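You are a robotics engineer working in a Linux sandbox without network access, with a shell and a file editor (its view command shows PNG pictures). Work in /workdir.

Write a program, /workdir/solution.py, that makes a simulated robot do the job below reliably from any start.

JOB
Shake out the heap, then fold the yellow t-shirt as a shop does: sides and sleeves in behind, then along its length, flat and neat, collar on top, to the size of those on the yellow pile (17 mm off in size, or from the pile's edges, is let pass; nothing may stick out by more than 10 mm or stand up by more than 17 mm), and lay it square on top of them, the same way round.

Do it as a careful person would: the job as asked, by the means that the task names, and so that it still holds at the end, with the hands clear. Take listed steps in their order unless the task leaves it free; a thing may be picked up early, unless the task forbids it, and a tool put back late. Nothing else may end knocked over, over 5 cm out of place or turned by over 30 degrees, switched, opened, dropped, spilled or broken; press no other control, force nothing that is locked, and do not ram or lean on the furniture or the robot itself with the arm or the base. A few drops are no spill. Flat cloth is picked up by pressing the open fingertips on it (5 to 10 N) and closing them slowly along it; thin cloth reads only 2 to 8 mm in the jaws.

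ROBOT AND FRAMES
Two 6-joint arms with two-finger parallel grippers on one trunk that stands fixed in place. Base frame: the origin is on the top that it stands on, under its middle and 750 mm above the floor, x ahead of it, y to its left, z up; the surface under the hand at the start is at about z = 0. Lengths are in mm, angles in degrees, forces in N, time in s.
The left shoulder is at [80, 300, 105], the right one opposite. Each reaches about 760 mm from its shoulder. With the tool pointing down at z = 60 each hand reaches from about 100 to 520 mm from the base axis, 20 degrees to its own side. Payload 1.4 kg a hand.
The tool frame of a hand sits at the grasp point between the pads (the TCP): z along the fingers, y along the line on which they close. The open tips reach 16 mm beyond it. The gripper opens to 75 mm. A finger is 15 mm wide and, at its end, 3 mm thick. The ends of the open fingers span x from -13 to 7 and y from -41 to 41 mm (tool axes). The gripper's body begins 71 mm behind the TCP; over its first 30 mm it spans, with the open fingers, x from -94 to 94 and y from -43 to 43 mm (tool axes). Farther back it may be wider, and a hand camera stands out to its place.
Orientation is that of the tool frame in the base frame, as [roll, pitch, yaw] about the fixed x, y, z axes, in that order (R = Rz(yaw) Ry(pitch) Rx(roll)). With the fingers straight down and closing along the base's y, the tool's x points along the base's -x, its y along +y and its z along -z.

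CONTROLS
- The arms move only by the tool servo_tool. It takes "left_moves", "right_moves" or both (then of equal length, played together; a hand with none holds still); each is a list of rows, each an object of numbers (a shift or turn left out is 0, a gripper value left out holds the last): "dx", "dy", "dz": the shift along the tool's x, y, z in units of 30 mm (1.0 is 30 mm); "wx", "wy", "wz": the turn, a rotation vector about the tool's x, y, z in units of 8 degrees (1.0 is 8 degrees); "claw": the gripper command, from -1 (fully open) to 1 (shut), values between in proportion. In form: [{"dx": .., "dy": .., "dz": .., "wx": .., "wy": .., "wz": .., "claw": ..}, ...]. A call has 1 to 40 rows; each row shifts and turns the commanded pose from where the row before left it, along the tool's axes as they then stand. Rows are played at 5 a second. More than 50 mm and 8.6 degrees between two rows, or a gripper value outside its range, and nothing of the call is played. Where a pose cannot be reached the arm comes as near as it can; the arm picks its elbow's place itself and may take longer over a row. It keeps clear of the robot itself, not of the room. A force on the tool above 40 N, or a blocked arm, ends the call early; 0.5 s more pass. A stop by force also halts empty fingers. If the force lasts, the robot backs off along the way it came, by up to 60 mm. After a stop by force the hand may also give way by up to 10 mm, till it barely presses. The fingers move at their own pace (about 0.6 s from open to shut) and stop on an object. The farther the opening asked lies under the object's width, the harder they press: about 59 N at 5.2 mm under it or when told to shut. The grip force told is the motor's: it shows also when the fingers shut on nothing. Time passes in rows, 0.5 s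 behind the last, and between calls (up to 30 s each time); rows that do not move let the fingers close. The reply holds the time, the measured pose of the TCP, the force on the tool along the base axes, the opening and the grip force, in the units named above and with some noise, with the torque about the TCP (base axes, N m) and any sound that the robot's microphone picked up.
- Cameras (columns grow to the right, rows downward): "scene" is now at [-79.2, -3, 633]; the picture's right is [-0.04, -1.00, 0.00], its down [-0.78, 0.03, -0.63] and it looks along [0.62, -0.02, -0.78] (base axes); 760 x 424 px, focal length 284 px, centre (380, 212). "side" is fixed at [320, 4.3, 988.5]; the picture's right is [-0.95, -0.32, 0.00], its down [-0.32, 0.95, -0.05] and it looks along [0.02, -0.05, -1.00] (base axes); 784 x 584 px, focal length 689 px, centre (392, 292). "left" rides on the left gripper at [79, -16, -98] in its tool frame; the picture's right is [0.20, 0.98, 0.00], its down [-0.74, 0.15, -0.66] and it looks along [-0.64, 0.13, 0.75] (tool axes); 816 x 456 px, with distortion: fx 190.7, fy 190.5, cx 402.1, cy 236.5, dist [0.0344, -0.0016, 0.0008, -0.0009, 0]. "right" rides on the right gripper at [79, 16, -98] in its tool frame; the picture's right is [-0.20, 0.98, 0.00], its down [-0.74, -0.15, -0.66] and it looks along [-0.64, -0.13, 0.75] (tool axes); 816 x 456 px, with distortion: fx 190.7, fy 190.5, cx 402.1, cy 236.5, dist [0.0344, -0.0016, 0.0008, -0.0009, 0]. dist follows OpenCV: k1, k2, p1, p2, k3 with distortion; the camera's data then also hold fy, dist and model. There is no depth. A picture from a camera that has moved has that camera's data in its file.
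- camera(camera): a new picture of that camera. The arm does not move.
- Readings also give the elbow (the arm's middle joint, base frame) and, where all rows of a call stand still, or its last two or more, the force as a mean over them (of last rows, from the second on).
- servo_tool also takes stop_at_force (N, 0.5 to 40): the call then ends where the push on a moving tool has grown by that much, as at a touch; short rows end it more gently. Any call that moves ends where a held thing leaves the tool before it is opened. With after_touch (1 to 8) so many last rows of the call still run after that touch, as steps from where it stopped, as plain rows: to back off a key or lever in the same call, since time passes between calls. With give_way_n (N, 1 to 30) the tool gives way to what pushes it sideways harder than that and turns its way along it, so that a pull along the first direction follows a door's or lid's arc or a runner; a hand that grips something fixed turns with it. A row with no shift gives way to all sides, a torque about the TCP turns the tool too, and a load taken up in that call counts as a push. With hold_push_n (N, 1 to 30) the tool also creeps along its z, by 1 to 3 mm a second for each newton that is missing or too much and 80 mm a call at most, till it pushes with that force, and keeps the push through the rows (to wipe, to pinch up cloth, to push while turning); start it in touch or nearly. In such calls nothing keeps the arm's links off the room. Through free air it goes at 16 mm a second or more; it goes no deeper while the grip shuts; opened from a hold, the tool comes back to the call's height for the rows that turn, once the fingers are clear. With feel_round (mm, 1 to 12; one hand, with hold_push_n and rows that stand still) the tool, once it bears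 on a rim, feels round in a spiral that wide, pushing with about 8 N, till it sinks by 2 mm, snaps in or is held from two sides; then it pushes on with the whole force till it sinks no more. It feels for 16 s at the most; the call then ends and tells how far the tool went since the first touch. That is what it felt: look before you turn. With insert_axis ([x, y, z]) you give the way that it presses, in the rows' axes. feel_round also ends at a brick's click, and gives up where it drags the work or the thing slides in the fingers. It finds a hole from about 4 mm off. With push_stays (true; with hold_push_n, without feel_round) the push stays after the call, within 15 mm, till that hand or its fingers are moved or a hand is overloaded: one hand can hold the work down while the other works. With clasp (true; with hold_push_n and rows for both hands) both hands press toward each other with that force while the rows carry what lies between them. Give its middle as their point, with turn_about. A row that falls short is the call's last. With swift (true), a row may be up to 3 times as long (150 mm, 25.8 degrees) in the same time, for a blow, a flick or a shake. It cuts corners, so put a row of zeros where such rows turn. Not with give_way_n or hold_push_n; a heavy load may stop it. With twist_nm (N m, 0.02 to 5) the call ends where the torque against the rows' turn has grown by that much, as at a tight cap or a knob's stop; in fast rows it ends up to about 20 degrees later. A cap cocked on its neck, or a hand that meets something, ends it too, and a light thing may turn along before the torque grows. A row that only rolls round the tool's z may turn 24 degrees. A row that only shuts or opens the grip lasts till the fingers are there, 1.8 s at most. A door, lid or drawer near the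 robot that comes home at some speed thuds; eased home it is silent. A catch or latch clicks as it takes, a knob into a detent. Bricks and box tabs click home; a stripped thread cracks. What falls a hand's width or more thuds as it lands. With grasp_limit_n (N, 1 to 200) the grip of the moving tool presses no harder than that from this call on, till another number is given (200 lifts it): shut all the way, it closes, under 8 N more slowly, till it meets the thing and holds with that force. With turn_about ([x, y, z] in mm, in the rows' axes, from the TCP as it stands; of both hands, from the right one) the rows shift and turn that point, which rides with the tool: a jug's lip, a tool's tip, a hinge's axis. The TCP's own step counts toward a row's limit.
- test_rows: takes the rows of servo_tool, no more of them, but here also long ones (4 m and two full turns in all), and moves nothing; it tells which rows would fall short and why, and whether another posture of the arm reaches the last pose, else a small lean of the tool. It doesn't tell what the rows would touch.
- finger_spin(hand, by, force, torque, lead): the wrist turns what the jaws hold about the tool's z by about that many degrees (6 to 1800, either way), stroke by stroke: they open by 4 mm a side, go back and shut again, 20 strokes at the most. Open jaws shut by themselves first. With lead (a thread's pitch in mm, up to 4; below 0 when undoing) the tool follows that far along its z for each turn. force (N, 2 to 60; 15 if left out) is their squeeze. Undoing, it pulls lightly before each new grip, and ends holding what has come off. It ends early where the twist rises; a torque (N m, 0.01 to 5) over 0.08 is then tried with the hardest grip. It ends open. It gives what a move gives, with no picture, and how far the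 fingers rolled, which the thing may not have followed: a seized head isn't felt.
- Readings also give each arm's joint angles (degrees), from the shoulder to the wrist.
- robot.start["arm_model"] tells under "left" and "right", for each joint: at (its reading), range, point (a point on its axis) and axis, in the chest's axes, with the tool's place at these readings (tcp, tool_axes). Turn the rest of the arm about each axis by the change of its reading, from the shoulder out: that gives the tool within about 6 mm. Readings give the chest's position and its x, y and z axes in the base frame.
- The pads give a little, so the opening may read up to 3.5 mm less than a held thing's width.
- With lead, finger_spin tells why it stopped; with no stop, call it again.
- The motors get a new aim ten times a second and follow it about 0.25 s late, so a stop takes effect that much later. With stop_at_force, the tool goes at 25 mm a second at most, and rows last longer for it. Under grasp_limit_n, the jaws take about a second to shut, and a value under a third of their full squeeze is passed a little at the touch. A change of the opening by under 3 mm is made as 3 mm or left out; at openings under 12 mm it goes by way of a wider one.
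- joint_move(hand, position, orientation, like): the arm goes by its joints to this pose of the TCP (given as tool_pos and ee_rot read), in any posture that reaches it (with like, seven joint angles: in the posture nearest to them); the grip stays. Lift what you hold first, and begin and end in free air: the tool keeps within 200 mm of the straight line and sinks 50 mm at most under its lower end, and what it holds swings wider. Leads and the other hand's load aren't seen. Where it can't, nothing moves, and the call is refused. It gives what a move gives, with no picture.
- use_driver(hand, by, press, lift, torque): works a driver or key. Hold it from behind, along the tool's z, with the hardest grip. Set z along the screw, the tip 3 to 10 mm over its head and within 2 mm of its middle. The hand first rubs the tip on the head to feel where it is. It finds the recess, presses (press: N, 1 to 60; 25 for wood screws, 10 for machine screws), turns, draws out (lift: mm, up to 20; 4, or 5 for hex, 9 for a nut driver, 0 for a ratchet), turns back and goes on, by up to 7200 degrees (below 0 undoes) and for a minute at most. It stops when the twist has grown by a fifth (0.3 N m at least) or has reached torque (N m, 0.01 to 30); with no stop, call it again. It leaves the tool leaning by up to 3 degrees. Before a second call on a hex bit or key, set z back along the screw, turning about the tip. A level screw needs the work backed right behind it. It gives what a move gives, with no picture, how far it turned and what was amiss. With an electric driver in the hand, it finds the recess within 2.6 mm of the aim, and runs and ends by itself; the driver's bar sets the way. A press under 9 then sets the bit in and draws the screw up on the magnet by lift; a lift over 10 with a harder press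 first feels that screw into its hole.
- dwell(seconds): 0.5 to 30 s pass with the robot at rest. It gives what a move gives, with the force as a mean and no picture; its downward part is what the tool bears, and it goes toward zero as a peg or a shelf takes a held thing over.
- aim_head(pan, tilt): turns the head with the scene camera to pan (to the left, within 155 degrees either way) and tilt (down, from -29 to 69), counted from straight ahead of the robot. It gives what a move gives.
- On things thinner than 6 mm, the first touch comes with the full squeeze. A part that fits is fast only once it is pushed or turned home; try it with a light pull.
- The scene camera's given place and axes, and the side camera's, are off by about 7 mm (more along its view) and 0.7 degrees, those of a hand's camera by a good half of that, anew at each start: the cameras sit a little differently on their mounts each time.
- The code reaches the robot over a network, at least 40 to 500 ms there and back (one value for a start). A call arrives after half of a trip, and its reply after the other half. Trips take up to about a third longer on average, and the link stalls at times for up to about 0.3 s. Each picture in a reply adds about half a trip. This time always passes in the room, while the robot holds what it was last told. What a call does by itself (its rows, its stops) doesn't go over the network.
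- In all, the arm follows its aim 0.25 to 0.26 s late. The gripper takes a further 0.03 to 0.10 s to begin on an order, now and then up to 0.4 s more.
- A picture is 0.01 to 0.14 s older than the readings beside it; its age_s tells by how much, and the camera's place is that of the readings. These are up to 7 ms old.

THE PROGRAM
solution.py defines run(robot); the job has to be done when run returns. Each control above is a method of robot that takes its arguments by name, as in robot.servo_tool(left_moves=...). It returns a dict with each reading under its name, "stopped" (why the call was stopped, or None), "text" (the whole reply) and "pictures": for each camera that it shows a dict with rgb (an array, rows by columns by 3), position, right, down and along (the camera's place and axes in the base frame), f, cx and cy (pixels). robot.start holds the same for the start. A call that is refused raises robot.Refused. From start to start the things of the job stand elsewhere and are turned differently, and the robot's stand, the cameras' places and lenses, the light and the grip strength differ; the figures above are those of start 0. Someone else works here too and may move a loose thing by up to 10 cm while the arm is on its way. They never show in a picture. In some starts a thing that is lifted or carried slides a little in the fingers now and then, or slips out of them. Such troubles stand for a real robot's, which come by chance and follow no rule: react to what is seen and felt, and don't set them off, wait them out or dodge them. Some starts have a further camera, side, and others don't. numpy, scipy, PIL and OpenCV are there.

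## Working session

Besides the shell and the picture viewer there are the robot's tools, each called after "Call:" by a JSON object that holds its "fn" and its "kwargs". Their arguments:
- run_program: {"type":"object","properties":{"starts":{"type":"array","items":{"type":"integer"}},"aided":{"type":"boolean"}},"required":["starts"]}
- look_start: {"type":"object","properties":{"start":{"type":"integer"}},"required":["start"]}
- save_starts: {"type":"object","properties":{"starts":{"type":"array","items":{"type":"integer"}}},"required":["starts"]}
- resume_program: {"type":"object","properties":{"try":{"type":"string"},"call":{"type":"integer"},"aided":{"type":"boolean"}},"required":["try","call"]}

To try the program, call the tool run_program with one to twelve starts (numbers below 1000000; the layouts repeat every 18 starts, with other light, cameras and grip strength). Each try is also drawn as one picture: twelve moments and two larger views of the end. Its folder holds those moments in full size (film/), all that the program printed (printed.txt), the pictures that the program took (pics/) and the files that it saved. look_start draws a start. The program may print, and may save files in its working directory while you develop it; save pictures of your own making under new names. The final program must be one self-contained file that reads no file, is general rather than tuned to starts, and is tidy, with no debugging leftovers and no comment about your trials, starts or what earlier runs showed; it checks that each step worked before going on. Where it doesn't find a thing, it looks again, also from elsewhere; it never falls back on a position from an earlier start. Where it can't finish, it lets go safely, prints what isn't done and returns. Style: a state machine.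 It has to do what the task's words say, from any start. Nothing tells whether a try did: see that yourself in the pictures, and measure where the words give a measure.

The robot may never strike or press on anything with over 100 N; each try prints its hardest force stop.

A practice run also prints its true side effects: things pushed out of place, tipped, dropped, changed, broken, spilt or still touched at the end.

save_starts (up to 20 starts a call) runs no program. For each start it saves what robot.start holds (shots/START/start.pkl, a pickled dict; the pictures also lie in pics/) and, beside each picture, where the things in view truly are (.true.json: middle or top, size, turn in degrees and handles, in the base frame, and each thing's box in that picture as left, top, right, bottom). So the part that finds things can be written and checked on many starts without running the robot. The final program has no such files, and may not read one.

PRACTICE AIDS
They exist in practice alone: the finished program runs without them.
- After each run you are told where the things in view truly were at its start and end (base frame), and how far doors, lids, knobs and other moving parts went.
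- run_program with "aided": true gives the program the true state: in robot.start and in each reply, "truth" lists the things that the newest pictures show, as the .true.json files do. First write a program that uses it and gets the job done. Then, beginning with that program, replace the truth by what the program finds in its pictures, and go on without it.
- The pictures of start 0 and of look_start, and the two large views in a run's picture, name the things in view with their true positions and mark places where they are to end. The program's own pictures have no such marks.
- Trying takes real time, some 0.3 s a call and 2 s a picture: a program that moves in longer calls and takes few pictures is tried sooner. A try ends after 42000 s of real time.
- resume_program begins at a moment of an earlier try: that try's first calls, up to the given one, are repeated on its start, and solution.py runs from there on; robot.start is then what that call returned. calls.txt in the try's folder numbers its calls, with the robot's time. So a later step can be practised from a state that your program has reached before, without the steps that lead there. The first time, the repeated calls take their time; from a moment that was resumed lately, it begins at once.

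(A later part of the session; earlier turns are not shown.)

View /workdir/v/b.png

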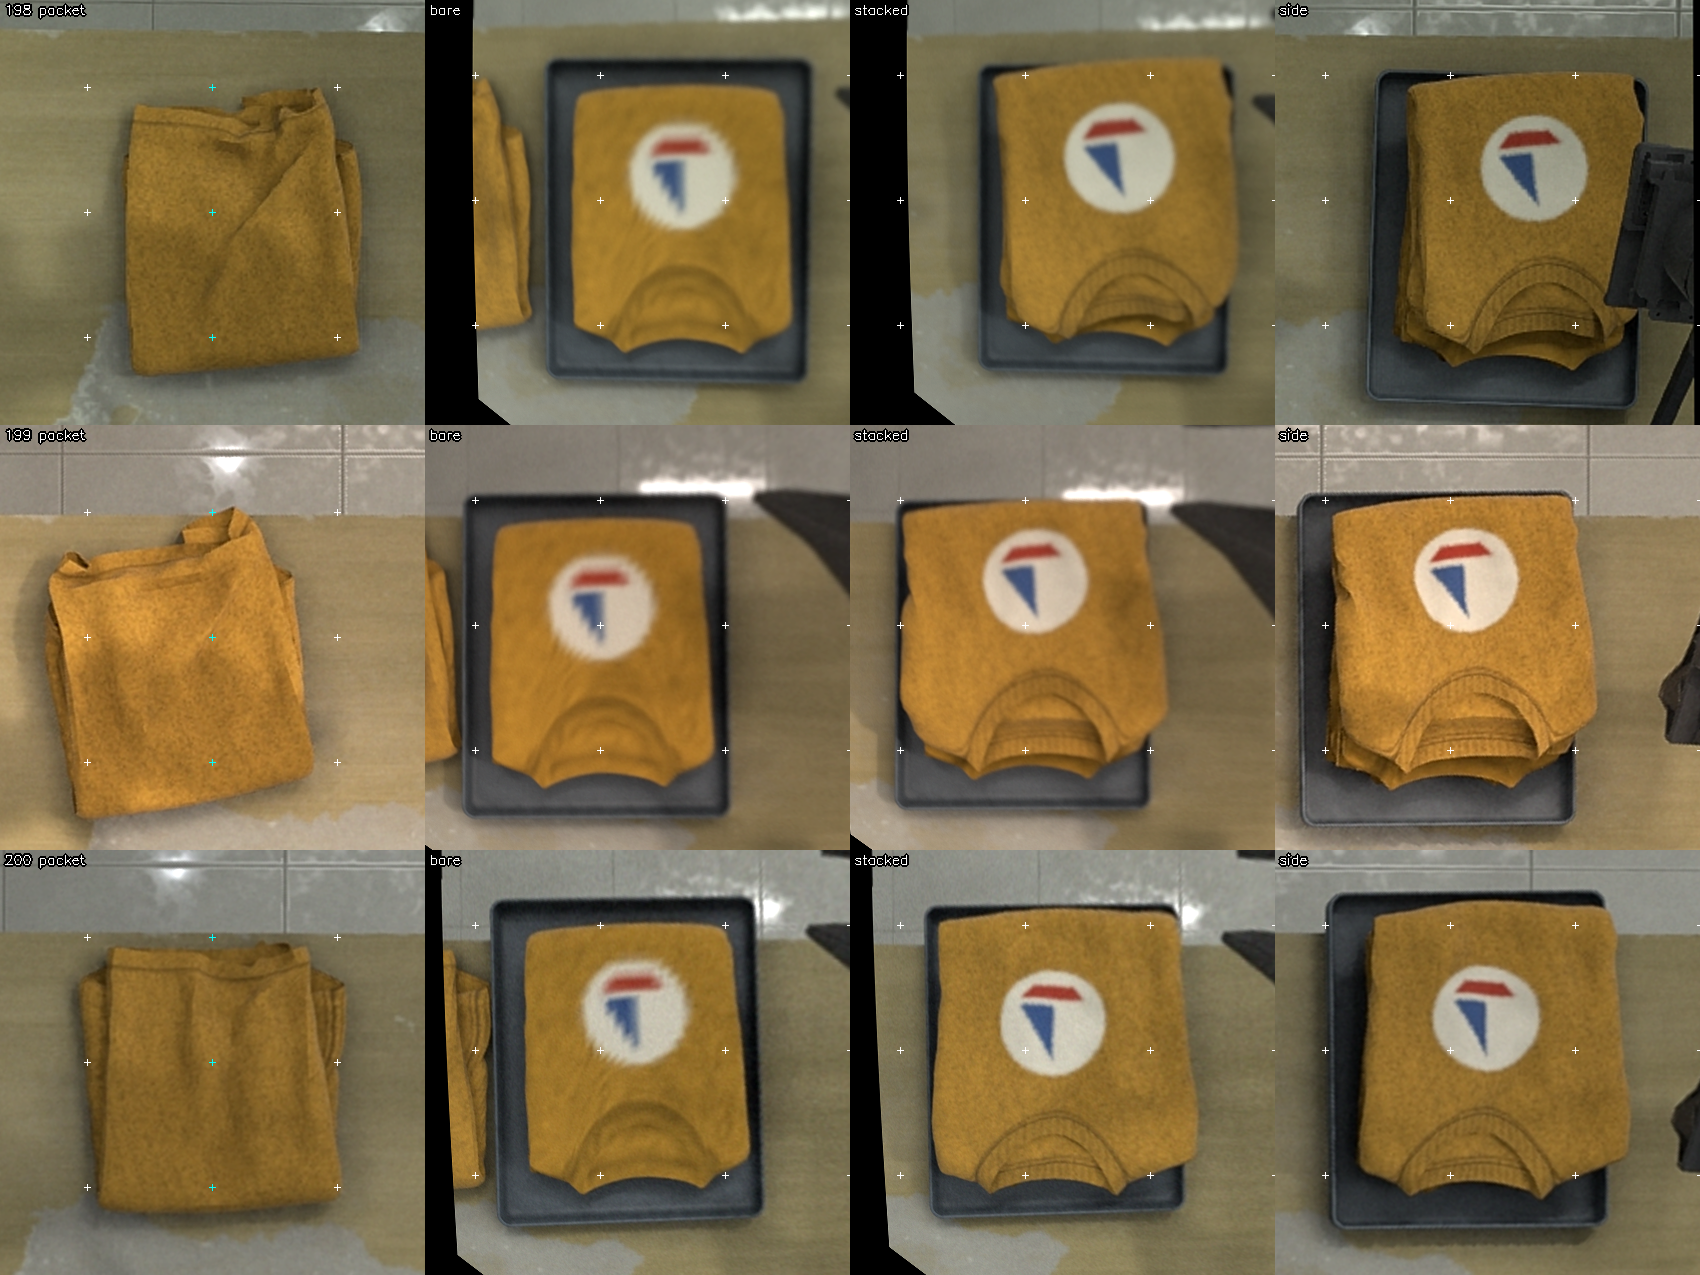

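View /workdir/v/a.png

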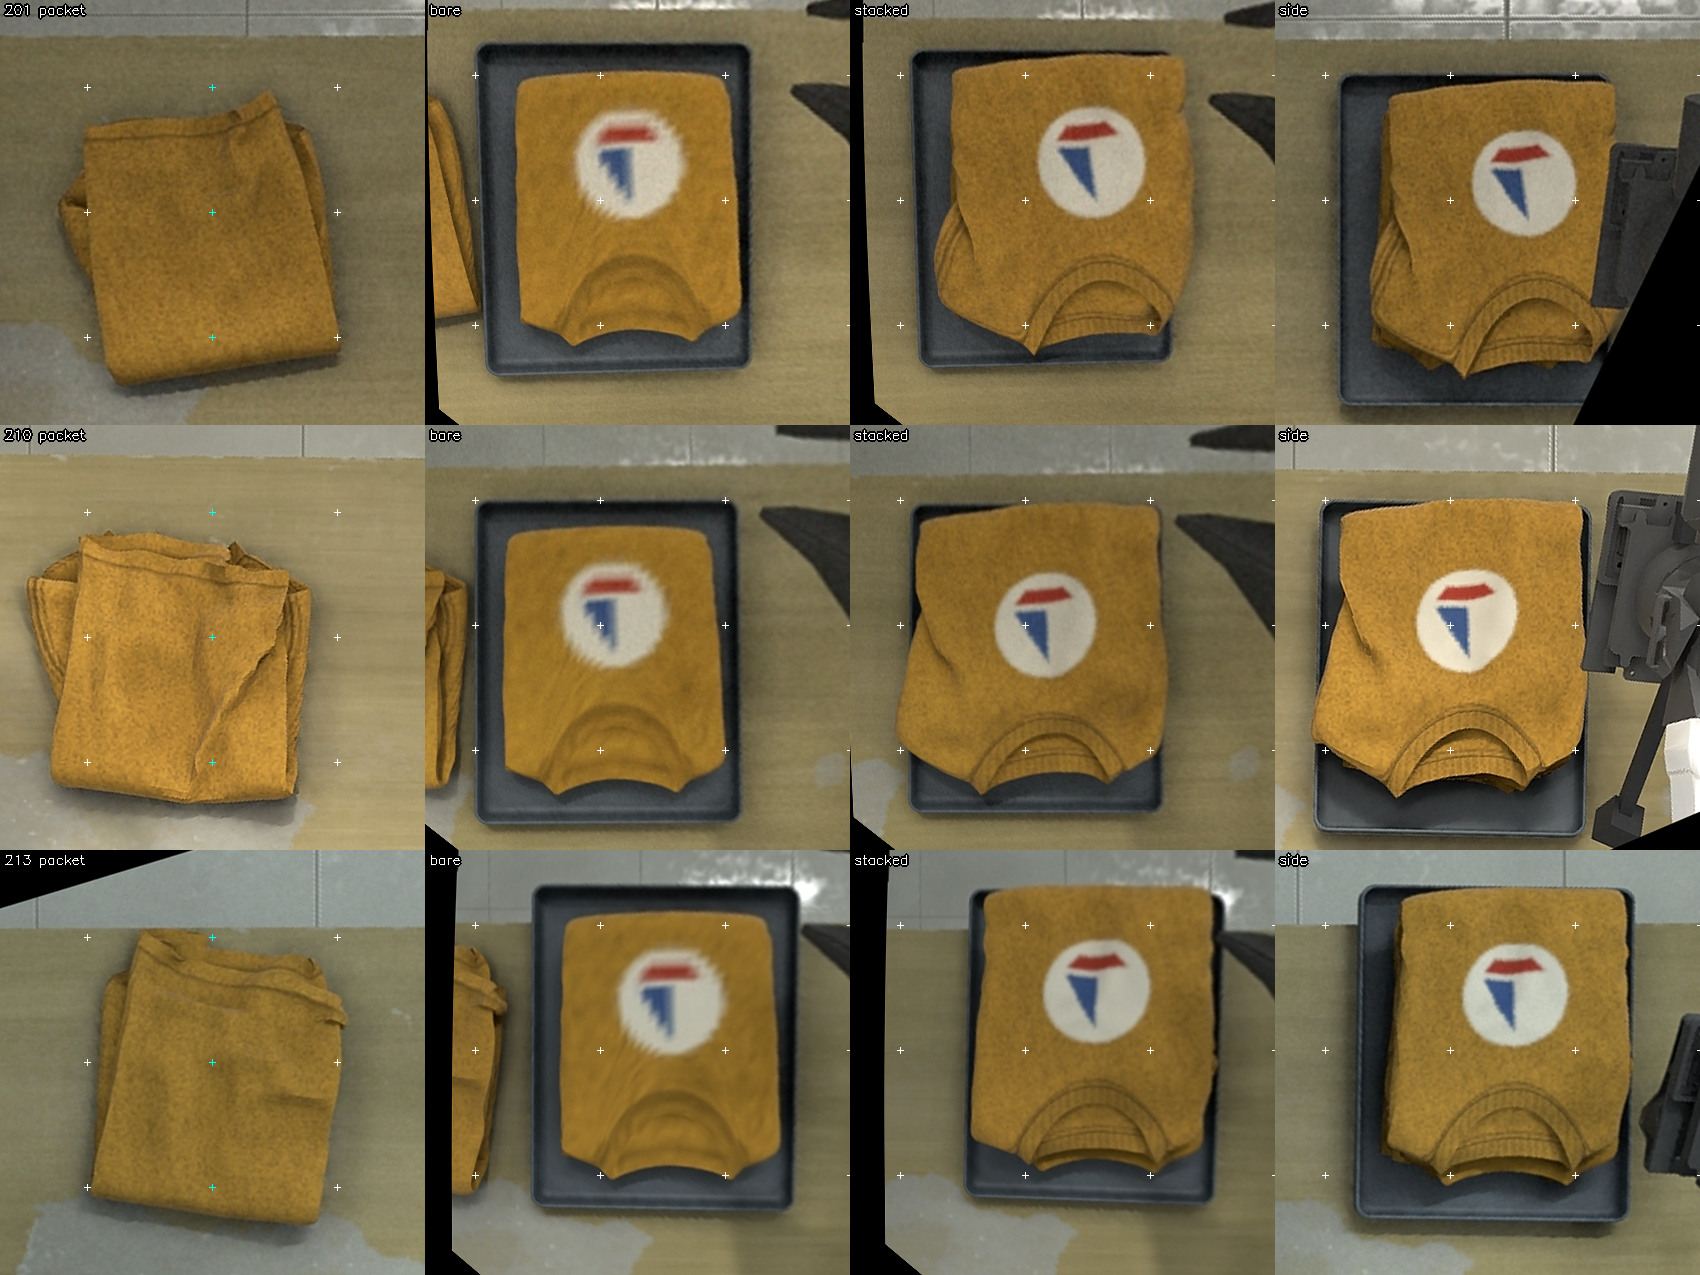

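```bash
cd /workdir; ls; wc -l src/*.py; cat src/a_arm.py src/b_motion.py
```

```text
__pycache__
build.py
chk.py
cls.py
compl.py
dev.py
devx.py
dry.py
dry2.py
dry3.py
dry4.py
dry5.py
dryx.py
ed.py
ends.py
expv.py
fake.py
fitballs.py
foldv.py
hangs.py
hangv.py
held.py
hemall.py
hemstat.py
hemv.py
hs.py
kin.py
kintest.py
last.py
lastpics.py
layv.py
montage.py
ov.py
pics
pics.py
probe.py
pt.py
runs
seqv.py
sheet.py
shots
show.py
sidev.py
sl.sh
slots
slv.py
solution.py
src
stackv.py
stages.py
start0
stereo.py
sumlog.py
t1.py
t2.py
t3.py
t4.py
t5.py
t6.py
t7.py
t8.py
tops.py
touchz.py
truth.py
v
vis.py
  138 src/a_arm.py
  249 src/b_motion.py
  286 src/c_vision.py
  343 src/d_skills.py
  534 src/e_job.py
 1550 total
"""Shakes out a heaped t-shirt, folds it as a shop does and lays it on the pile of folded ones."""
import cv2
import numpy as np
from scipy import ndimage
from scipy.spatial.transform import Rotation

# ------------------------------------------------------------------ geometry

UP = np.array([0.0, 0.0, 1.0])


def unit(v):
    v = np.asarray(v, float)
    return v / np.maximum(np.linalg.norm(v, axis=-1, keepdims=True), 1e-9)


def direction(degrees):
    return np.array([np.cos(np.radians(degrees)), np.sin(np.radians(degrees))])


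def bearing(v):
    return float(np.degrees(np.arctan2(v[1], v[0])))


def wrap(degrees):
    return (degrees + 180.0) % 360.0 - 180.0


def at(xy, z):
    return np.array([xy[0], xy[1], z], float)


def turn2(degrees):
    c, s = direction(degrees)
    return np.array([[c, -s], [s, c]])


def rotation(vectors):
    """Rotation matrices for an array of rotation vectors in degrees."""
    vectors = np.asarray(vectors, float)
    return Rotation.from_rotvec(vectors.reshape(-1, 3), degrees=True).as_matrix().reshape(vectors.shape + (3,))


def rotation_vector(matrices):
    return Rotation.from_matrix(matrices).as_rotvec(degrees=True)


def attitude(heading, lean=0.0, toward=None):
    """A hand's attitude: the swing of its fingertips from straight down (x, y), and its heading.

    The fingers close across the heading, and the hand's camera rides behind it."""
    return np.append(lean * direction(heading if toward is None else toward), heading)


def tool_frame(swing, heading):
    nil = np.zeros_like(swing[..., 0])
    lean = rotation(np.stack([swing[..., 1], -swing[..., 0], nil], -1))
    return lean @ (rotation(np.asarray(heading)[..., None] * UP) * [-1, 1, -1])


def attitude_of(frame):
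    z = frame[:, 2]
    swing = unit(z[:2]) * np.degrees(np.arccos(np.clip(-z[2], -1, 1)))
    return np.append(swing, bearing(-tool_frame(swing, 0.0).T[0] @ frame[:, :2] * [-1, -1]))


# ------------------------------------------------------------------ the arms

HANDS = ("left", "right")
SIDE = {"left": 1.0, "right": -1.0}
OTHER = {"left": "right", "right": "left"}
UPPER_ARM, FOREARM, FOREARM_BEND, WRIST, HAND, HAND_OFFSET = 264.0, 252.2, 13.8, 74.0, 166.3, 44.0
JOINT_RANGE = np.array([[-148, 148], [-88, 118], [2, 175], [-88, 88], [-88, 88], [-118, 118]], float)
TIP = 16.0
# Balls (x, y, z, radius) that cover the gripper and its camera, in the left tool's frame.
HAND_BALLS = np.array([[-4, 0, 8, 10], [-8, 53, -36, 11], [-12, -52, -28, 14], [-82, 46, -57, 11],
                       [-85, -51, -60, 12], [-45, 0, -140, 30], [90, -20, -103, 10], [29, -10, -120, 8]], float)
# Radii of the balls on the wrist, its motor, the forearm from its end to its heel, the elbow and the upper arm.
ARM_RADII = np.array([41, 41, 56, 30, 54, 54, 80, 43, 43], float)
BALL_RADII = np.concatenate([HAND_BALLS[:, 3], ARM_RADII])


def shoulder(hand):
    return np.array([60.0, 300.0 * SIDE[hand], 105.0])


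def solve_arm(hand, pos, rot):
    """For arrays of tool poses: the room left to the joint limits, and the balls that cover the arm."""
    x, z = rot[..., 0], rot[..., 2]
    base = shoulder(hand)
    wrist = pos - HAND * z - HAND_OFFSET * x
    w = wrist - base
    out = unit(w * [1, 1, 0])
    across = np.stack([-out[..., 1], out[..., 0], out[..., 2]], -1)
    pitch = np.arctan2((z * out).sum(-1), z[..., 2])
    pitch = np.where(pitch < -np.pi / 2, pitch + 2 * np.pi, pitch)
    sin, cos = np.sin(pitch)[..., None], np.cos(pitch)[..., None]
    r = (w * out).sum(-1) - 20.0 - WRIST * sin[..., 0]
    h = w[..., 2] - WRIST * cos[..., 0]
    span = np.hypot(r, h)
    bend = np.arccos(np.clip((span ** 2 - UPPER_ARM ** 2 - FOREARM ** 2) / (2 * UPPER_ARM * FOREARM), -1, 1))
    lift = np.arctan2(r, h) - np.arctan2(FOREARM * np.sin(bend), UPPER_ARM + FOREARM * np.cos(bend))
    unrolled = cos * out - sin * UP
    roll = np.arctan2((np.cross(unrolled, x) * z).sum(-1), (unrolled * x).sum(-1))
    joints = np.degrees(np.stack([np.arctan2(out[..., 1], out[..., 0]), lift, bend, pitch - lift - bend,
                                  np.arcsin(np.clip((z * across).sum(-1), -1, 1)), roll], -1))
    joints += [0, 0, FOREARM_BEND, -FOREARM_BEND, 0, 0]
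    slack = np.minimum(joints - JOINT_RANGE[:, 0], JOINT_RANGE[:, 1] - joints).min(-1)
    slack = np.minimum(slack, (UPPER_ARM + FOREARM - span) / 2)
    root = base + 20.0 * out
    elbow = root + UPPER_ARM * (np.sin(lift)[..., None] * out + np.cos(lift)[..., None] * UP)
    crook = (lift + bend + np.radians(FOREARM_BEND - 90))[..., None]
    heel = elbow + 60.0 * (np.sin(crook) * out + np.cos(crook) * UP)
    knuckle = wrist - WRIST * (sin * out + cos * UP)
    local = HAND_BALLS[:, :3] * [1, SIDE[hand], 1]
    on_hand = pos[..., None, :] + local @ np.swapaxes(rot, -1, -2)
    on_arm = np.stack([wrist, wrist - 62 * unrolled, knuckle, (2 * knuckle + elbow) / 3, (knuckle + 2 * elbow) / 3,
                       heel, elbow, (2 * elbow + root) / 3, (elbow + 2 * root) / 3], -2)
    return slack, np.concatenate([on_hand, on_arm], -2)


def body_gap(hand, balls):
    """Distance of an arm from the head's post, the arms' bases and plates, and its own upper arm."""
    n = len(HAND_BALLS)
    x, y, z = balls[..., 0], balls[..., 1], balls[..., 2]
    post = np.minimum(np.hypot(x + 0.3 * z, y) - 34, np.sqrt(x * x + y * y + np.maximum(z - 71, 0) ** 2) - 48)
    ahead, above = (x - 60) ** 2, np.maximum(z - 95, 0) ** 2
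    plates = np.sqrt(ahead + np.maximum(abs(abs(y) - 300) - 87, 0) ** 2 + z * z) - 68
    other = np.sqrt(ahead + (y + 300 * SIDE[hand]) ** 2 + above) - 73
    own = np.sqrt(ahead + (y - 300 * SIDE[hand]) ** 2 + above) - 73
    gap = (np.minimum(post, other) - BALL_RADII).min(-1)
    gap = np.minimum(gap, (np.minimum(own, plates) - BALL_RADII)[..., :n + 3].min(-1))
    return np.minimum(gap, ball_gap(balls[..., :n, :], balls[..., -3:, :], BALL_RADII[:n], BALL_RADII[-3:]))


def ball_gap(a, b, radii_a=BALL_RADII, radii_b=BALL_RADII):
    square = (a * a).sum(-1)[..., :, None] + (b * b).sum(-1)[..., None, :] - 2 * a @ np.swapaxes(b, -1, -2)
    return (np.sqrt(np.maximum(square, 0)) - radii_a[:, None] - radii_b).min((-1, -2))


# ------------------------------------------------------------------ moving

OPEN_GAP = 75.0
EXTRA_LEAN = np.arange(-30.0, 116.0, 5.0)
EXTRA_TWIST = np.arange(-48.0, 49.0, 8.0)
SLACK_WANTED, GAP_WANTED = 7.0, 18.0
DETOURS = ((130.0, 20.0), (200.0, 60.0), (60.0, 110.0))


class Trouble(Exception):
    """A step did not work; the state machine looks afresh."""


class Blocked(Trouble):
    """The arms have no clear way for a move."""


class Goal:
    """Where a hand is to be at the end of a leg. What is None stays; a firm attitude is not to be bent."""

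    def __init__(self, pos=None, att=None, gap=None, firm=False, by=(0.0, 0.0, 0.0)):
        self.pos, self.att, self.gap, self.firm, self.by = pos, att, gap, firm, by

    def pose_from(self, pos, att):
        return (pos if self.pos is None else self.pos) + self.by, att if self.att is None else self.att


class Leg:
    """A straight piece of a move, for one or both hands, at so many mm a row. A free leg may take a detour."""

    def __init__(self, goals, pace=46.0, rows=1, free=False):
        self.goals, self.pace, self.rows, self.free = goals, pace, rows, free


def radial(hand, pos):
    return unit(np.asarray(pos)[..., :2] - shoulder(hand)[:2])


def rows_needed(track, pace):
    """For each step of a track, the share of a row that its shift or its turn takes."""
    frames = tool_frame(track[:, 3:5], track[:, 5])
    turns = np.linalg.norm(rotation_vector(np.swapaxes(frames[:-1], 1, 2) @ frames[1:]), axis=1)
    return np.maximum(np.linalg.norm(np.diff(track[:, :3], axis=0), axis=1) / pace, turns / 8.3)


class Arms:
    """Plans and plays moves in the base frame, and keeps track of the commanded poses."""

    def __init__(self, robot):
        self.robot = robot
        self.reading = robot.start
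        self.pos, self.att = {}, {}
        self.gap = {hand: OPEN_GAP if self.opening(hand) > 20 else 0.0 for hand in HANDS}
        self.walls = []
        for hand in HANDS:
            self.adopt_reading(hand)

    def tcp(self, hand):
        return np.array(self.reading[hand + "_tool_pos"], float)

    def frame(self, hand):
        return Rotation.from_euler("xyz", self.reading[hand + "_ee_rot"], degrees=True).as_matrix()

    def opening(self, hand):
        return self.reading[hand + "_finger_gap"]

    def balls(self, hand):
        return solve_arm(hand, self.tcp(hand), self.frame(hand))[1]

    def adopt_reading(self, hand):
        self.pos[hand], self.att[hand] = self.tcp(hand), attitude_of(self.frame(hand))

    def strain(self, hand, pos, frame, other=None):
        """How far poses fall short of the wanted room to the joint limits, the robot and the room; 0 is fine."""
        slack, balls = solve_arm(hand, pos, frame)
        gap = body_gap(hand, balls)
        if other is not None:
            gap = np.minimum(gap, ball_gap(balls, other))
        gap = np.minimum(gap, (balls[..., 3:, 2] - BALL_RADII[3:]).min(-1))
        for normal, offset in self.walls:
            gap = np.minimum(gap, (offset - balls[..., :2] @ normal - np.minimum(BALL_RADII, 56)).min(-1))
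        return np.maximum(np.maximum((SLACK_WANTED - slack) / SLACK_WANTED, (GAP_WANTED - gap) / GAP_WANTED), 0)

    def leaned_clear(self, hand, pos, att, way):
        """The attitude with the least lean added in a direction that leaves the arm clear."""
        leans = np.arange(0, 120, 2.5)
        swings = att[:2] + leans[:, None] * way
        strain = self.strain(hand, pos, tool_frame(swings, np.full(len(leans), att[2])))
        return np.append(swings[np.argmin(strain + 2e-3 * leans)], att[2])

    def goal(self, hand, pos):
        """A goal at which the hand leans away from its shoulder, the more the higher it is."""
        return Goal(pos, attitude(bearing(radial(hand, pos)), max(0.21 * (pos[2] - 105), 10.0)))

    def stance(self, wishes, play=45.0):
        """For hands that are to pinch at (place, heading): the nearest clear attitudes with level fingertips."""
        turns, leans = (a.ravel() for a in np.meshgrid(np.linspace(-play, play, 19), np.arange(-10.0, 51.0, 5.0)))
        options = []
        for hand, (xy, heading) in wishes.items():
            atts = np.array([attitude(heading + turn, lean) for turn, lean in zip(turns, leans)])
            frames = tool_frame(atts[:, :2], atts[:, 2])
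            strain = np.max([self.strain(hand, at(xy, z), frames) for z in (TIP, 55.0)], 0)
            cost = 12 * strain + 12 * strain ** 2 + (turns / 30) ** 2 + (leans / 30) ** 2
            best = np.argsort(cost)[:170]
            options.append((atts[best], cost[best], solve_arm(hand, at(xy, TIP), frames[best])[1]))
        if len(options) == 1:
            return dict(zip(wishes, options[0][0]))
        (atts, cost, balls), (other_atts, other_cost, other_balls) = options
        crowding = np.maximum(1.4 - ball_gap(balls[:, None], other_balls) / GAP_WANTED, 0)
        total = cost[:, None] + other_cost + 12 * crowding + 12 * crowding ** 2
        first, second = np.unravel_index(total.argmin(), total.shape)
        return dict(zip(wishes, (atts[first], other_atts[second])))

    def sample(self, legs, start):
        """Cuts legs into short steps: for each hand the positions, the attitudes wished and their firmness."""
        hands = [hand for hand in HANDS if any(hand in leg.goals for leg in legs)]
        track = {hand: [np.concatenate([*start[hand], [1.0]])] for hand in hands}
        ends = []
        for leg in legs:
            last, new = {hand: track[hand][-1] for hand in hands}, {}
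            for hand in hands:
                goal = leg.goals.get(hand, Goal(firm=last[hand][6] > 0))
                new[hand] = np.concatenate([*goal.pose_from(last[hand][:3], last[hand][3:6]), [float(goal.firm)]])
                if not goal.firm:
                    new[hand][3:6] = self.leaned_clear(hand, new[hand][:3], new[hand][3:6], radial(hand, new[hand]))
                was, now = (bearing(radial(hand, row[:3])) for row in (last[hand], new[hand]))
                new[hand][5] = last[hand][5] + wrap(now - was) + wrap(new[hand][5] - now) - wrap(last[hand][5] - was)
            steps = int(max(max(np.linalg.norm(new[hand][:3] - last[hand][:3]) / 14,
                                np.linalg.norm(new[hand][3:6] - last[hand][3:6]) / 7) for hand in hands)) + 1
            for hand in hands:
                rows = np.linspace(last[hand], new[hand], steps + 1)[1:]
                rows[:-1, 6] = min(last[hand][6], new[hand][6]) if len(ends) else 0.0
                track[hand].extend(rows)
            ends.append(len(track[hands[0]]) - 1)
        return {hand: np.array(rows) for hand, rows in track.items()}, ends

    def ease(self, hand, track, other):
        """Leans and twists the hand along a track, as little as will keep the arm clear."""
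        pos, att = track[:, :3], track[:, 3:6]
        if self.strain(hand, pos, tool_frame(att[:, :2], att[:, 2]), other)[1:].max() == 0:
            return att
        out = radial(hand, pos)
        swing = att[:, None, None, :2] + EXTRA_LEAN[:, None, None] * out[:, None, None, :]
        frames = tool_frame(swing, att[:, None, None, 2] + EXTRA_TWIST).astype(np.float32)
        strain = self.strain(hand, pos[:, None, None, :], frames, None if other is None else other[:, None, None])
        bent = (EXTRA_LEAN[:, None] / 40) ** 2 + (EXTRA_TWIST / 25) ** 2
        cost = 40 * strain + 60 * strain ** 2 + bent * (1 + 3000 * track[:, 6, None, None])
        total, moves = cost[0] + 1e6 * bent, []
        shifts = [(i, j) for i in (0, -1, 1) for j in (0, -1, 1)]
        for step_cost in cost[1:]:
            padded = np.pad(total, 1, constant_values=1e12)
            options = np.stack([padded[1 + i:1 + i + bent.shape[0], 1 + j:1 + j + bent.shape[1]]
                                + 0.3 * (abs(i) + abs(j)) for i, j in shifts])
            moves.append(options.argmin(0))
            total = options.min(0) + step_cost
        cells = [np.array(np.unravel_index(total.argmin(), total.shape))]
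        for move in moves[::-1]:
            cells.append(cells[-1] + shifts[move[tuple(cells[-1])]])
        cells = np.array(cells[::-1])
        extra = np.stack([EXTRA_LEAN[cells[:, 0]], EXTRA_TWIST[cells[:, 1]]], -1)
        loose = np.flatnonzero(track[:-1, 6] == 0)
        extra[loose] = (extra[loose - 1] + 2 * extra[loose] + extra[loose + 1]) / 4
        return att + np.column_stack([extra[:, :1] * out, extra[:, 1]])

    def plan(self, legs, start=None):
        """Returns the tracks of the hands that move, the steps at which the legs end, and the worst strain."""
        start = start or {hand: (self.pos[hand], self.att[hand]) for hand in HANDS}
        tracks, ends = self.sample(legs, start)

        def arm_along(hand):
            if hand not in tracks:
                pos, att = start[hand]
                return np.repeat(solve_arm(hand, pos, tool_frame(att[:2], att[2]))[1][None], ends[-1] + 1, 0)
            track = tracks[hand]
            return solve_arm(hand, track[:, :3], tool_frame(track[:, 3:5], track[:, 5]))[1]

        for order, hand in enumerate(tracks):
            other = None if order == 0 and len(tracks) == 2 else arm_along(OTHER[hand])
            tracks[hand][:, 3:6] = self.ease(hand, tracks[hand], other)
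        worst = 0.0
        for hand, track in tracks.items():
            strain = self.strain(hand, track[:, :3], tool_frame(track[:, 3:5], track[:, 5]), arm_along(OTHER[hand]))
            worst = max(worst, float(np.where(strain > strain[0], strain, np.minimum(strain, 0.9))[1:].max()))
        return tracks, ends, worst

    def with_detours(self, legs, ahead, above):
        """The legs with a waypoint put into each free one, ahead of and above its end that is nearer the arm's base."""
        places, result = {hand: (self.pos[hand], self.att[hand]) for hand in HANDS}, []
        for leg in legs:
            ends = {hand: goal.pose_from(*places[hand]) for hand, goal in leg.goals.items()}
            if leg.free:
                nearer = {hand: min(places[hand], end, key=lambda pose: np.linalg.norm(pose[0] - shoulder(hand)))
                          for hand, end in ends.items()}
                result.append(Leg({hand: Goal(pos + [ahead, 0, above], att) for hand, (pos, att) in nearer.items()}))
            result.append(leg)
            places.update(ends)
        return result

    def move(self, legs, **options):
        tracks, ends, strain = self.plan(legs)
        direct = legs
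        for detour in DETOURS if any(leg.free for leg in legs) else ():
            if strain > 0.6:
                longer = self.with_detours(direct, *detour)
                plan = self.plan(longer)
                if plan[2] < strain:
                    legs, (tracks, ends, strain) = longer, plan
        if strain > 1.3:
            raise Blocked("no clear way for the arm")
        rows = {hand: [] for hand in tracks}
        first = 0
        for leg, last in zip(legs, ends):
            effort = np.max([rows_needed(track[first:last + 1], leg.pace) for track in tracks.values()], 0)
            clock = np.concatenate([[0], np.cumsum(effort + 1e-6)])
            count = max(leg.rows, int(np.ceil(clock[-1] - 1e-3)))
            for hand, track in tracks.items():
                goal = leg.goals.get(hand, Goal())
                gaps = np.linspace(self.gap[hand], self.gap[hand] if goal.gap is None else goal.gap, count + 1)[1:]
                for moment, gap in zip(np.linspace(0, clock[-1], count + 1)[1:], gaps):
                    pose = np.array([np.interp(moment, clock, track[first:last + 1, k]) for k in range(6)])
                    rows[hand].append(self.row_to(hand, pose[:3], pose[3:], gap))
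            first = last
        self.play(rows, **options)

    def row_to(self, hand, pos, att, gap):
        frame = tool_frame(self.att[hand][:2], self.att[hand][2])
        shift = frame.T @ (pos - self.pos[hand]) / 30.0
        turn = rotation_vector(frame.T @ tool_frame(att[:2], att[2])) / 8.0
        self.pos[hand], self.att[hand], self.gap[hand] = pos, att, gap
        values = [*shift, *turn, 1.0 - 2.0 * gap / OPEN_GAP]
        return {key: float(value) for key, value in zip(("dx", "dy", "dz", "wx", "wy", "wz", "claw"), values)}

    def play(self, rows, **options):
        count = len(next(iter(rows.values())))
        for first in range(0, count, 40):
            moves = {hand + "_moves": part[first:first + 40] for hand, part in rows.items()}
            self.reading = self.robot.servo_tool(**moves, **options)
            if self.reading["stopped"]:
                break
        pressing = {hand: self.pos[hand][2] < self.tcp(hand)[2] and self.pos[hand][2] < 70 for hand in rows}
        astray = [hand for hand in rows
                  if np.linalg.norm(self.tcp(hand) - self.pos[hand]) > (45 if pressing[hand] else 38)]
        if self.reading["stopped"] or astray:
            for hand in rows:
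                self.adopt_reading(hand)
                self.gap[hand] = self.opening(hand) if self.opening(hand) > 18 else 0.0
            raise Trouble("a move ended short of its goal")
```

```bash
cd /workdir; cat src/c_vision.py
```

```text
# ------------------------------------------------------------------ seeing

PILE_TOP, RIM_TOP, TRAY_MARGIN = 46.0, 22.0, 25.0


class Frame:
    """A place on the table with a heading: u runs along the heading, v to its left."""

    def __init__(self, origin, heading=0.0):
        self.origin, self.heading = np.array(origin[:2], float), float(heading)

    def place(self, uv):
        return self.origin + np.asarray(uv, float) @ turn2(self.heading).T

    def local(self, xy):
        return (np.asarray(xy, float)[..., :2] - self.origin) @ turn2(self.heading)

    def point(self, u, v, z):
        return at(self.place([u, v]), z)

    def moved(self, u, v, turn=0.0):
        return Frame(self.place([u, v]), self.heading + turn)

    def near(self, other, distance, turn):
        return np.linalg.norm(self.origin - other.origin) < distance and abs(wrap(self.heading - other.heading)) < turn

    def box(self, half_length, half_width):
        return self.place(np.array([[1, 1], [1, -1], [-1, -1], [-1, 1]]) * [half_length, half_width])


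BASE = Frame((0, 0))


def raster(first, second, step):
    return np.stack(np.meshgrid(np.arange(*first, step), np.arange(*second, step), indexing="ij"), -1)


def raised(xy, z):
    return np.concatenate([xy, np.broadcast_to(z, xy.shape[:-1])[..., None]], -1)


def pieces(mask, least=1):
    """The connected pieces of a mask, the largest first."""
    labels, _ = ndimage.label(mask)
    sizes = np.bincount(labels.ravel())[1:]
    return [labels == k + 1 for k in np.argsort(-sizes)[:8] if sizes[k] >= least]


class View:
    """A picture, sorted by colour into yellow cloth (with its print), wood and dark things."""

    def __init__(self, picture):
        self.picture = picture
        self.position = np.array(picture["position"], float)
        self.axes = np.array([picture["right"], picture["down"], picture["along"]], float)
        rgb = cv2.GaussianBlur(picture["rgb"][..., :3].astype(np.float32), (0, 0), 0.7) + 6
        warmth, redness = np.log(rgb[..., 0] / rgb[..., 2]), np.log(rgb[..., 0] / rgb[..., 1])
        self.light = rgb.mean(-1)
        vivid = warmth[warmth > 0.85]
        level = np.clip(np.median(vivid) - 0.33, 0.6, 0.9) if vivid.size > 300 else 0.72
        yellow = ndimage.binary_opening((warmth > level) & (redness < 0.6 * warmth), np.ones((2, 2)))
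        self.wood = (warmth > level - 0.55) & (warmth < level - 0.1) & (redness < 0.3 * warmth + 0.04)
        if yellow.any():
            sheen = (warmth > level - 0.24) & (redness > np.median(redness[yellow]) - 0.09) & (redness < 0.6 * warmth)
            yellow = ndimage.binary_dilation(yellow, iterations=4, mask=sheen)
        self.dark = (warmth < level - 0.45) & (self.light < 0.8 * np.median(self.light[self.wood | yellow]))
        self.ink = ((warmth < level - 1.15) | (redness > np.maximum(0.6, 0.75 * warmth))) & (self.light > 20)
        holes, _ = ndimage.label(ndimage.binary_fill_holes(yellow) & ~yellow)
        self.print = np.isin(holes, np.setdiff1d(holes[self.ink], 0))
        self.cloth = yellow | self.print

    def pixels(self, points):
        p = self.picture
        x, y, z = np.moveaxis((points - self.position) @ self.axes.T, -1, 0)
        x, y = x / np.maximum(z, 1e-3), y / np.maximum(z, 1e-3)
        k1, k2, p1, p2, k3 = p["dist"] if p.get("dist") is not None else np.zeros(5)
        r2 = np.minimum(x * x + y * y, 9.0)
        scale = 1 + r2 * (k1 + r2 * (k2 + r2 * k3))
        u = p["cx"] + p["f"] * (x * scale + 2 * p1 * x * y + p2 * (r2 + 2 * x * x))
        v = p["cy"] + (p.get("fy") or p["f"]) * (y * scale + p1 * (r2 + 2 * y * y) + 2 * p2 * x * y)
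        return np.where((z > 1)[..., None], np.clip(np.stack([u, v], -1) - 0.5, -9e3, 9e3), -9e3).astype(np.float32)

    def sample(self, image, points):
        pixels = self.pixels(points).reshape(len(points), -1, 2)
        return cv2.remap(image.astype(np.float32), pixels, None, cv2.INTER_LINEAR).reshape(points.shape[:-1])

    def shows(self, mask, points):
        return self.sample(mask, points) > 0.5

    def covers(self, points):
        return self.shows(np.ones_like(self.light), points)

    def plainness(self, points):
        """1 where cloth without a print shows, -1 elsewhere."""
        return 2 * self.sample(self.cloth & ~self.print, points) - 1

    def ignore(self, points):
        """Takes no cloth from the part of the picture that these points span."""
        if ((points - self.position) @ self.axes[2]).min() > 20:
            spanned = np.zeros(self.light.shape, np.uint8)
            cv2.fillConvexPoly(spanned, cv2.convexHull(np.round(self.pixels(points)).astype(np.int32)), 1)
            self.cloth, self.print = self.cloth & (spanned == 0), self.print & (spanned == 0)


class HandView(View):
    """A picture of a hand's camera, with the place of that hand's fingers."""

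    def __init__(self, picture, tcp, frame, opening):
        super().__init__(picture)
        self.eye, self.frame, self.opening = (self.position - tcp) @ frame, frame, opening

    def covers(self, points):
        rays = (points - self.position) @ self.frame
        crossing = self.eye + rays * ((7.0 - self.eye[0]) / np.minimum(rays[..., 0], -1e-3))[..., None]
        out, back = abs(crossing[..., 1]) - self.opening / 2, TIP - crossing[..., 2]
        hidden = (back > -7) & (out < 9 + 0.8 * back) & ((out > -7 - 0.1 * back) | (back > 50))
        return super().covers(points) & ~hidden


class Shape:
    """A silhouette as a mask on a raster, with ways to measure its outline."""

    def __init__(self, mask, grid, marked=None):
        self.mask, self.grid = mask, grid
        self.step = grid[1, 0, 0] - grid[0, 0, 0]
        self.points = grid[mask]
        self.area = len(self.points) * self.step ** 2
        self.marks = grid[mask & marked] if marked is not None else grid[:0, 0]
        self.print_area = len(self.marks) * self.step ** 2

    def extent(self, axis):
        return self.points[:, axis].min(), self.points[:, axis].max()

    def tip(self, way, depth=4.0):
        """The point that lies farthest in a direction."""
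        along = self.points @ unit(way)
        outer = self.points[along > along.max() - depth]
        middle = outer[np.argmin(np.linalg.norm(outer - np.median(outer, 0), axis=1))]
        return middle + (along.max() - middle @ unit(way)) * unit(way)

    def core(self):
        """The middle of the part that lies deepest inside."""
        depth = ndimage.distance_transform_edt(np.pad(self.mask, 1))[1:-1, 1:-1]
        return self.grid[pieces(depth > 0.6 * depth.max())[0]].mean(0)

    def inward(self, point, reach=45.0):
        """The direction from a point of the outline into the cloth near it."""
        return unit(self.points[np.linalg.norm(self.points - point, axis=1) < reach].mean(0) - point)

    def border(self, axis, sign, low, high):
        """The outermost points along an axis, for the stretch of the other axis from low to high."""
        mask, grid = (self.mask, self.grid) if axis == 1 else (self.mask.T, self.grid.swapaxes(0, 1))
        mask, grid = (mask[:, ::-1], grid[:, ::-1]) if sign > 0 else (mask, grid)
        lines = np.flatnonzero(mask.any(1) & (grid[:, 0, 1 - axis] >= low) & (grid[:, 0, 1 - axis] <= high))
        if len(lines) < 3:
            raise Trouble("an edge is not where it was expected")
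        return grid[lines, mask[lines].argmax(1)] + sign * self.step / 2 * np.eye(2)[axis]

    def edge(self, axis, sign, low, high):
        """A straight edge: its place at the middle of the stretch, and its slope."""
        points = self.border(axis, sign, low, high)
        along, across = points[:, 1 - axis] - (low + high) / 2, points[:, axis]
        half = len(points) // 2
        slope = np.median((across[-half:] - across[:half]) / (along[-half:] - along[:half]))
        return float(np.median(across - slope * along)), float(slope)

    def bulge(self, axis, sign, low, high):
        """How far anything sticks out of a straight edge."""
        place, slope = self.edge(axis, sign, low, high)
        points = self.border(axis, sign, low - 30, high + 30)
        return (sign * (points[:, axis] - place - slope * (points[:, 1 - axis] - (low + high) / 2))).max()


class Drape(Shape):
    """The silhouette of cloth that hangs from a height, as v and z, and the straight line that its lower edge follows."""

    def __init__(self, mask, grid, marked, top):
        super().__init__(mask, grid, marked)
        self.top = top

        def band(tilt, low, high):
            v, z = ((self.points - [0, top]) @ turn2(tilt)).T
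            bottom = np.percentile(z, 0.3)
            return v[(z >= bottom + low) & (z < bottom + high)], -bottom

        self.tilt = max(np.arange(-40.0, 41.0, 2.0), key=lambda tilt: len(band(tilt, 0, 32)[0]))
        edge, self.depth = band(self.tilt, 0, 32)
        self.breadth = 6.0 * len(np.unique(np.round(edge / 6)))
        self.middle = (edge.min() + edge.max()) / 2
        self.overhang = np.ptp(band(self.tilt, 0, 110)[0]) - self.breadth

    def depths(self):
        """How far down the cloth reaches, at some places near its middle."""
        return np.array([self.top - self.points[abs(self.points[:, 0] - v) < 8, 1].min(initial=self.top)
                         for v in np.arange(-100, 101, 40)])

    def print_depth(self):
        """How far down the print hangs, or None where it does not show."""
        return self.top - self.marks[:, 1].mean() if self.print_area > 2000 else None


def lying(view, frame, u_range, v_range, heights=(4.0,), step=2.0, least=3000.0):
    """The largest piece of cloth in a part of a frame; of a thick thing, what shows at all the heights."""
    grid = raster(u_range, v_range, step)
    mask = np.all([view.shows(view.cloth, raised(frame.place(grid), z)) for z in heights], 0)
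    found = pieces(mask, least / step ** 2)
    if not found:
        raise Trouble("no cloth is seen on the table")
    return Shape(found[0], grid, view.shows(view.print, raised(frame.place(grid), max(heights))))


def hanging(view, frame, v_range, top):
    """The cloth that hangs in the upright plane u = 0 of a frame, as v and height."""
    grid = raster(v_range, (-40.0, top), 3.0)
    points = raised(frame.place(grid[..., :1] * [0, 1]), grid[..., 1])
    found = [piece for piece in pieces(view.shows(view.cloth, points), 400) if grid[piece][:, 1].max() > top - 90]
    if not found:
        raise Trouble("no cloth hangs from the hand")
    return Drape(found[0], grid, view.shows(view.print, points), top)


def table_edges(views):
    """The four edges of the table top, each as its outward normal and its distance from the origin."""
    grid = raster((-900.0, 900.0), (-900.0, 900.0), 6.0)
    radius, floor = np.linalg.norm(grid, axis=-1), raised(grid, 0.0)
    seen = np.any([view.covers(floor) for view in views], 0) & (radius < 900)
    wood = ndimage.binary_opening(np.any([view.shows(view.wood, floor) for view in views], 0) & seen, np.ones((5, 5)))
    top = np.any([piece & (radius[piece].min() < 480) for piece in pieces(wood, 300)] + [radius < 20], 0)
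    rim = top & ~ndimage.binary_erosion(top) & ndimage.binary_erosion(seen, iterations=3)
    if rim.sum() < 100:
        raise Trouble("the table top is not seen")

    def edge_along(heading):
        inner, outer = np.percentile(grid[top][::5] @ direction(heading), [93, 100])
        counts, bins = np.histogram(grid[rim] @ direction(heading), np.arange(inner, outer + 16, 4))
        counts = np.convolve(counts, [1, 1, 1], "same")
        return counts.max(), bins[counts.argmax()] + 5 if counts.max() > 25 else outer

    heading = max(np.arange(-60.0, 30.0), key=lambda angle: sum(edge_along(angle + 90 * k)[0] ** 2 for k in range(4)))
    return [(direction(heading + 90 * k), float(edge_along(heading + 90 * k)[1])) for k in range(4)]


class Folded:
    """A folded shirt: its frame (at its middle, heading from the collar to the fold), length and width."""

    def __init__(self, view, frame, heights):
        for _ in range(3):
            shape = lying(view, frame, (-170, 170), (-150, 150), heights, 1.5)
            (near, far), (right, left) = shape.extent(0), shape.extent(1)
            middle = (left + right) / 2
            sides = [shape.edge(1, sign, 0.7 * near + 0.3 * far, 0.1 * near + 0.9 * far) for sign in (1, -1)]
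            fold = shape.edge(0, 1, middle - 0.33 * (left - right), middle + 0.33 * (left - right))
            self.length, self.width = fold[0] - near, sides[0][0] - sides[1][0]
            turn = np.degrees(np.arctan(np.median([sides[0][1], sides[1][1], -fold[1]])))
            frame = frame.moved((fold[0] + near) / 2, (sides[0][0] + sides[1][0]) / 2, turn)
        self.frame, self.shape = frame, shape


class Spread:
    """A shirt that lies with its hem toward the robot: its frame (at the hem's middle), length and half width."""

    def __init__(self, view, frame, height=4.0):
        for _ in range(3):
            shape = lying(view, frame, (-70, 520), (-290, 290), (height,))
            hem = shape.edge(0, -1, -55, 55)[0]
            (left, left_slope), (right, right_slope) = (shape.edge(1, sign, hem + 40, hem + 220) for sign in (1, -1))
            self.length, self.half = shape.extent(0)[1] - hem, (left - right) / 2
            turn = np.degrees(np.arctan((left_slope + right_slope) / 2))
            frame = frame.moved(hem + 130, (left + right) / 2, turn).moved(-130, 0)
        self.frame, self.shape = frame, lying(view, frame, (-70, 520), (-290, 290), (height,))


def pile_guess(view):
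    """The rough frame of the yellow pile: the piece of cloth with a print on it and a dark tray round it."""
    grid = raster((0.0, 760.0), (-760.0, 760.0), 4.0)
    cloth = view.shows(view.cloth, raised(grid, PILE_TOP - 4)) & view.shows(view.cloth, raised(grid, RIM_TOP))
    dark, marked = view.shows(view.dark, raised(grid, RIM_TOP)), view.shows(view.print, raised(grid, PILE_TOP))
    for piece in pieces(cloth, 25000 / 16):
        away = ndimage.distance_transform_edt(~piece) * 4
        if dark[(away > 6) & (away < 18)].mean() > 0.3 and (piece & marked).sum() > 80:
            middle, _, angle = cv2.minAreaRect(grid[piece].astype(np.float32))
            fold_way = bearing(grid[piece & marked].mean(0) - middle)
            return Frame(middle, fold_way + wrap(4 * (angle - fold_way)) / 4)
    return None
```

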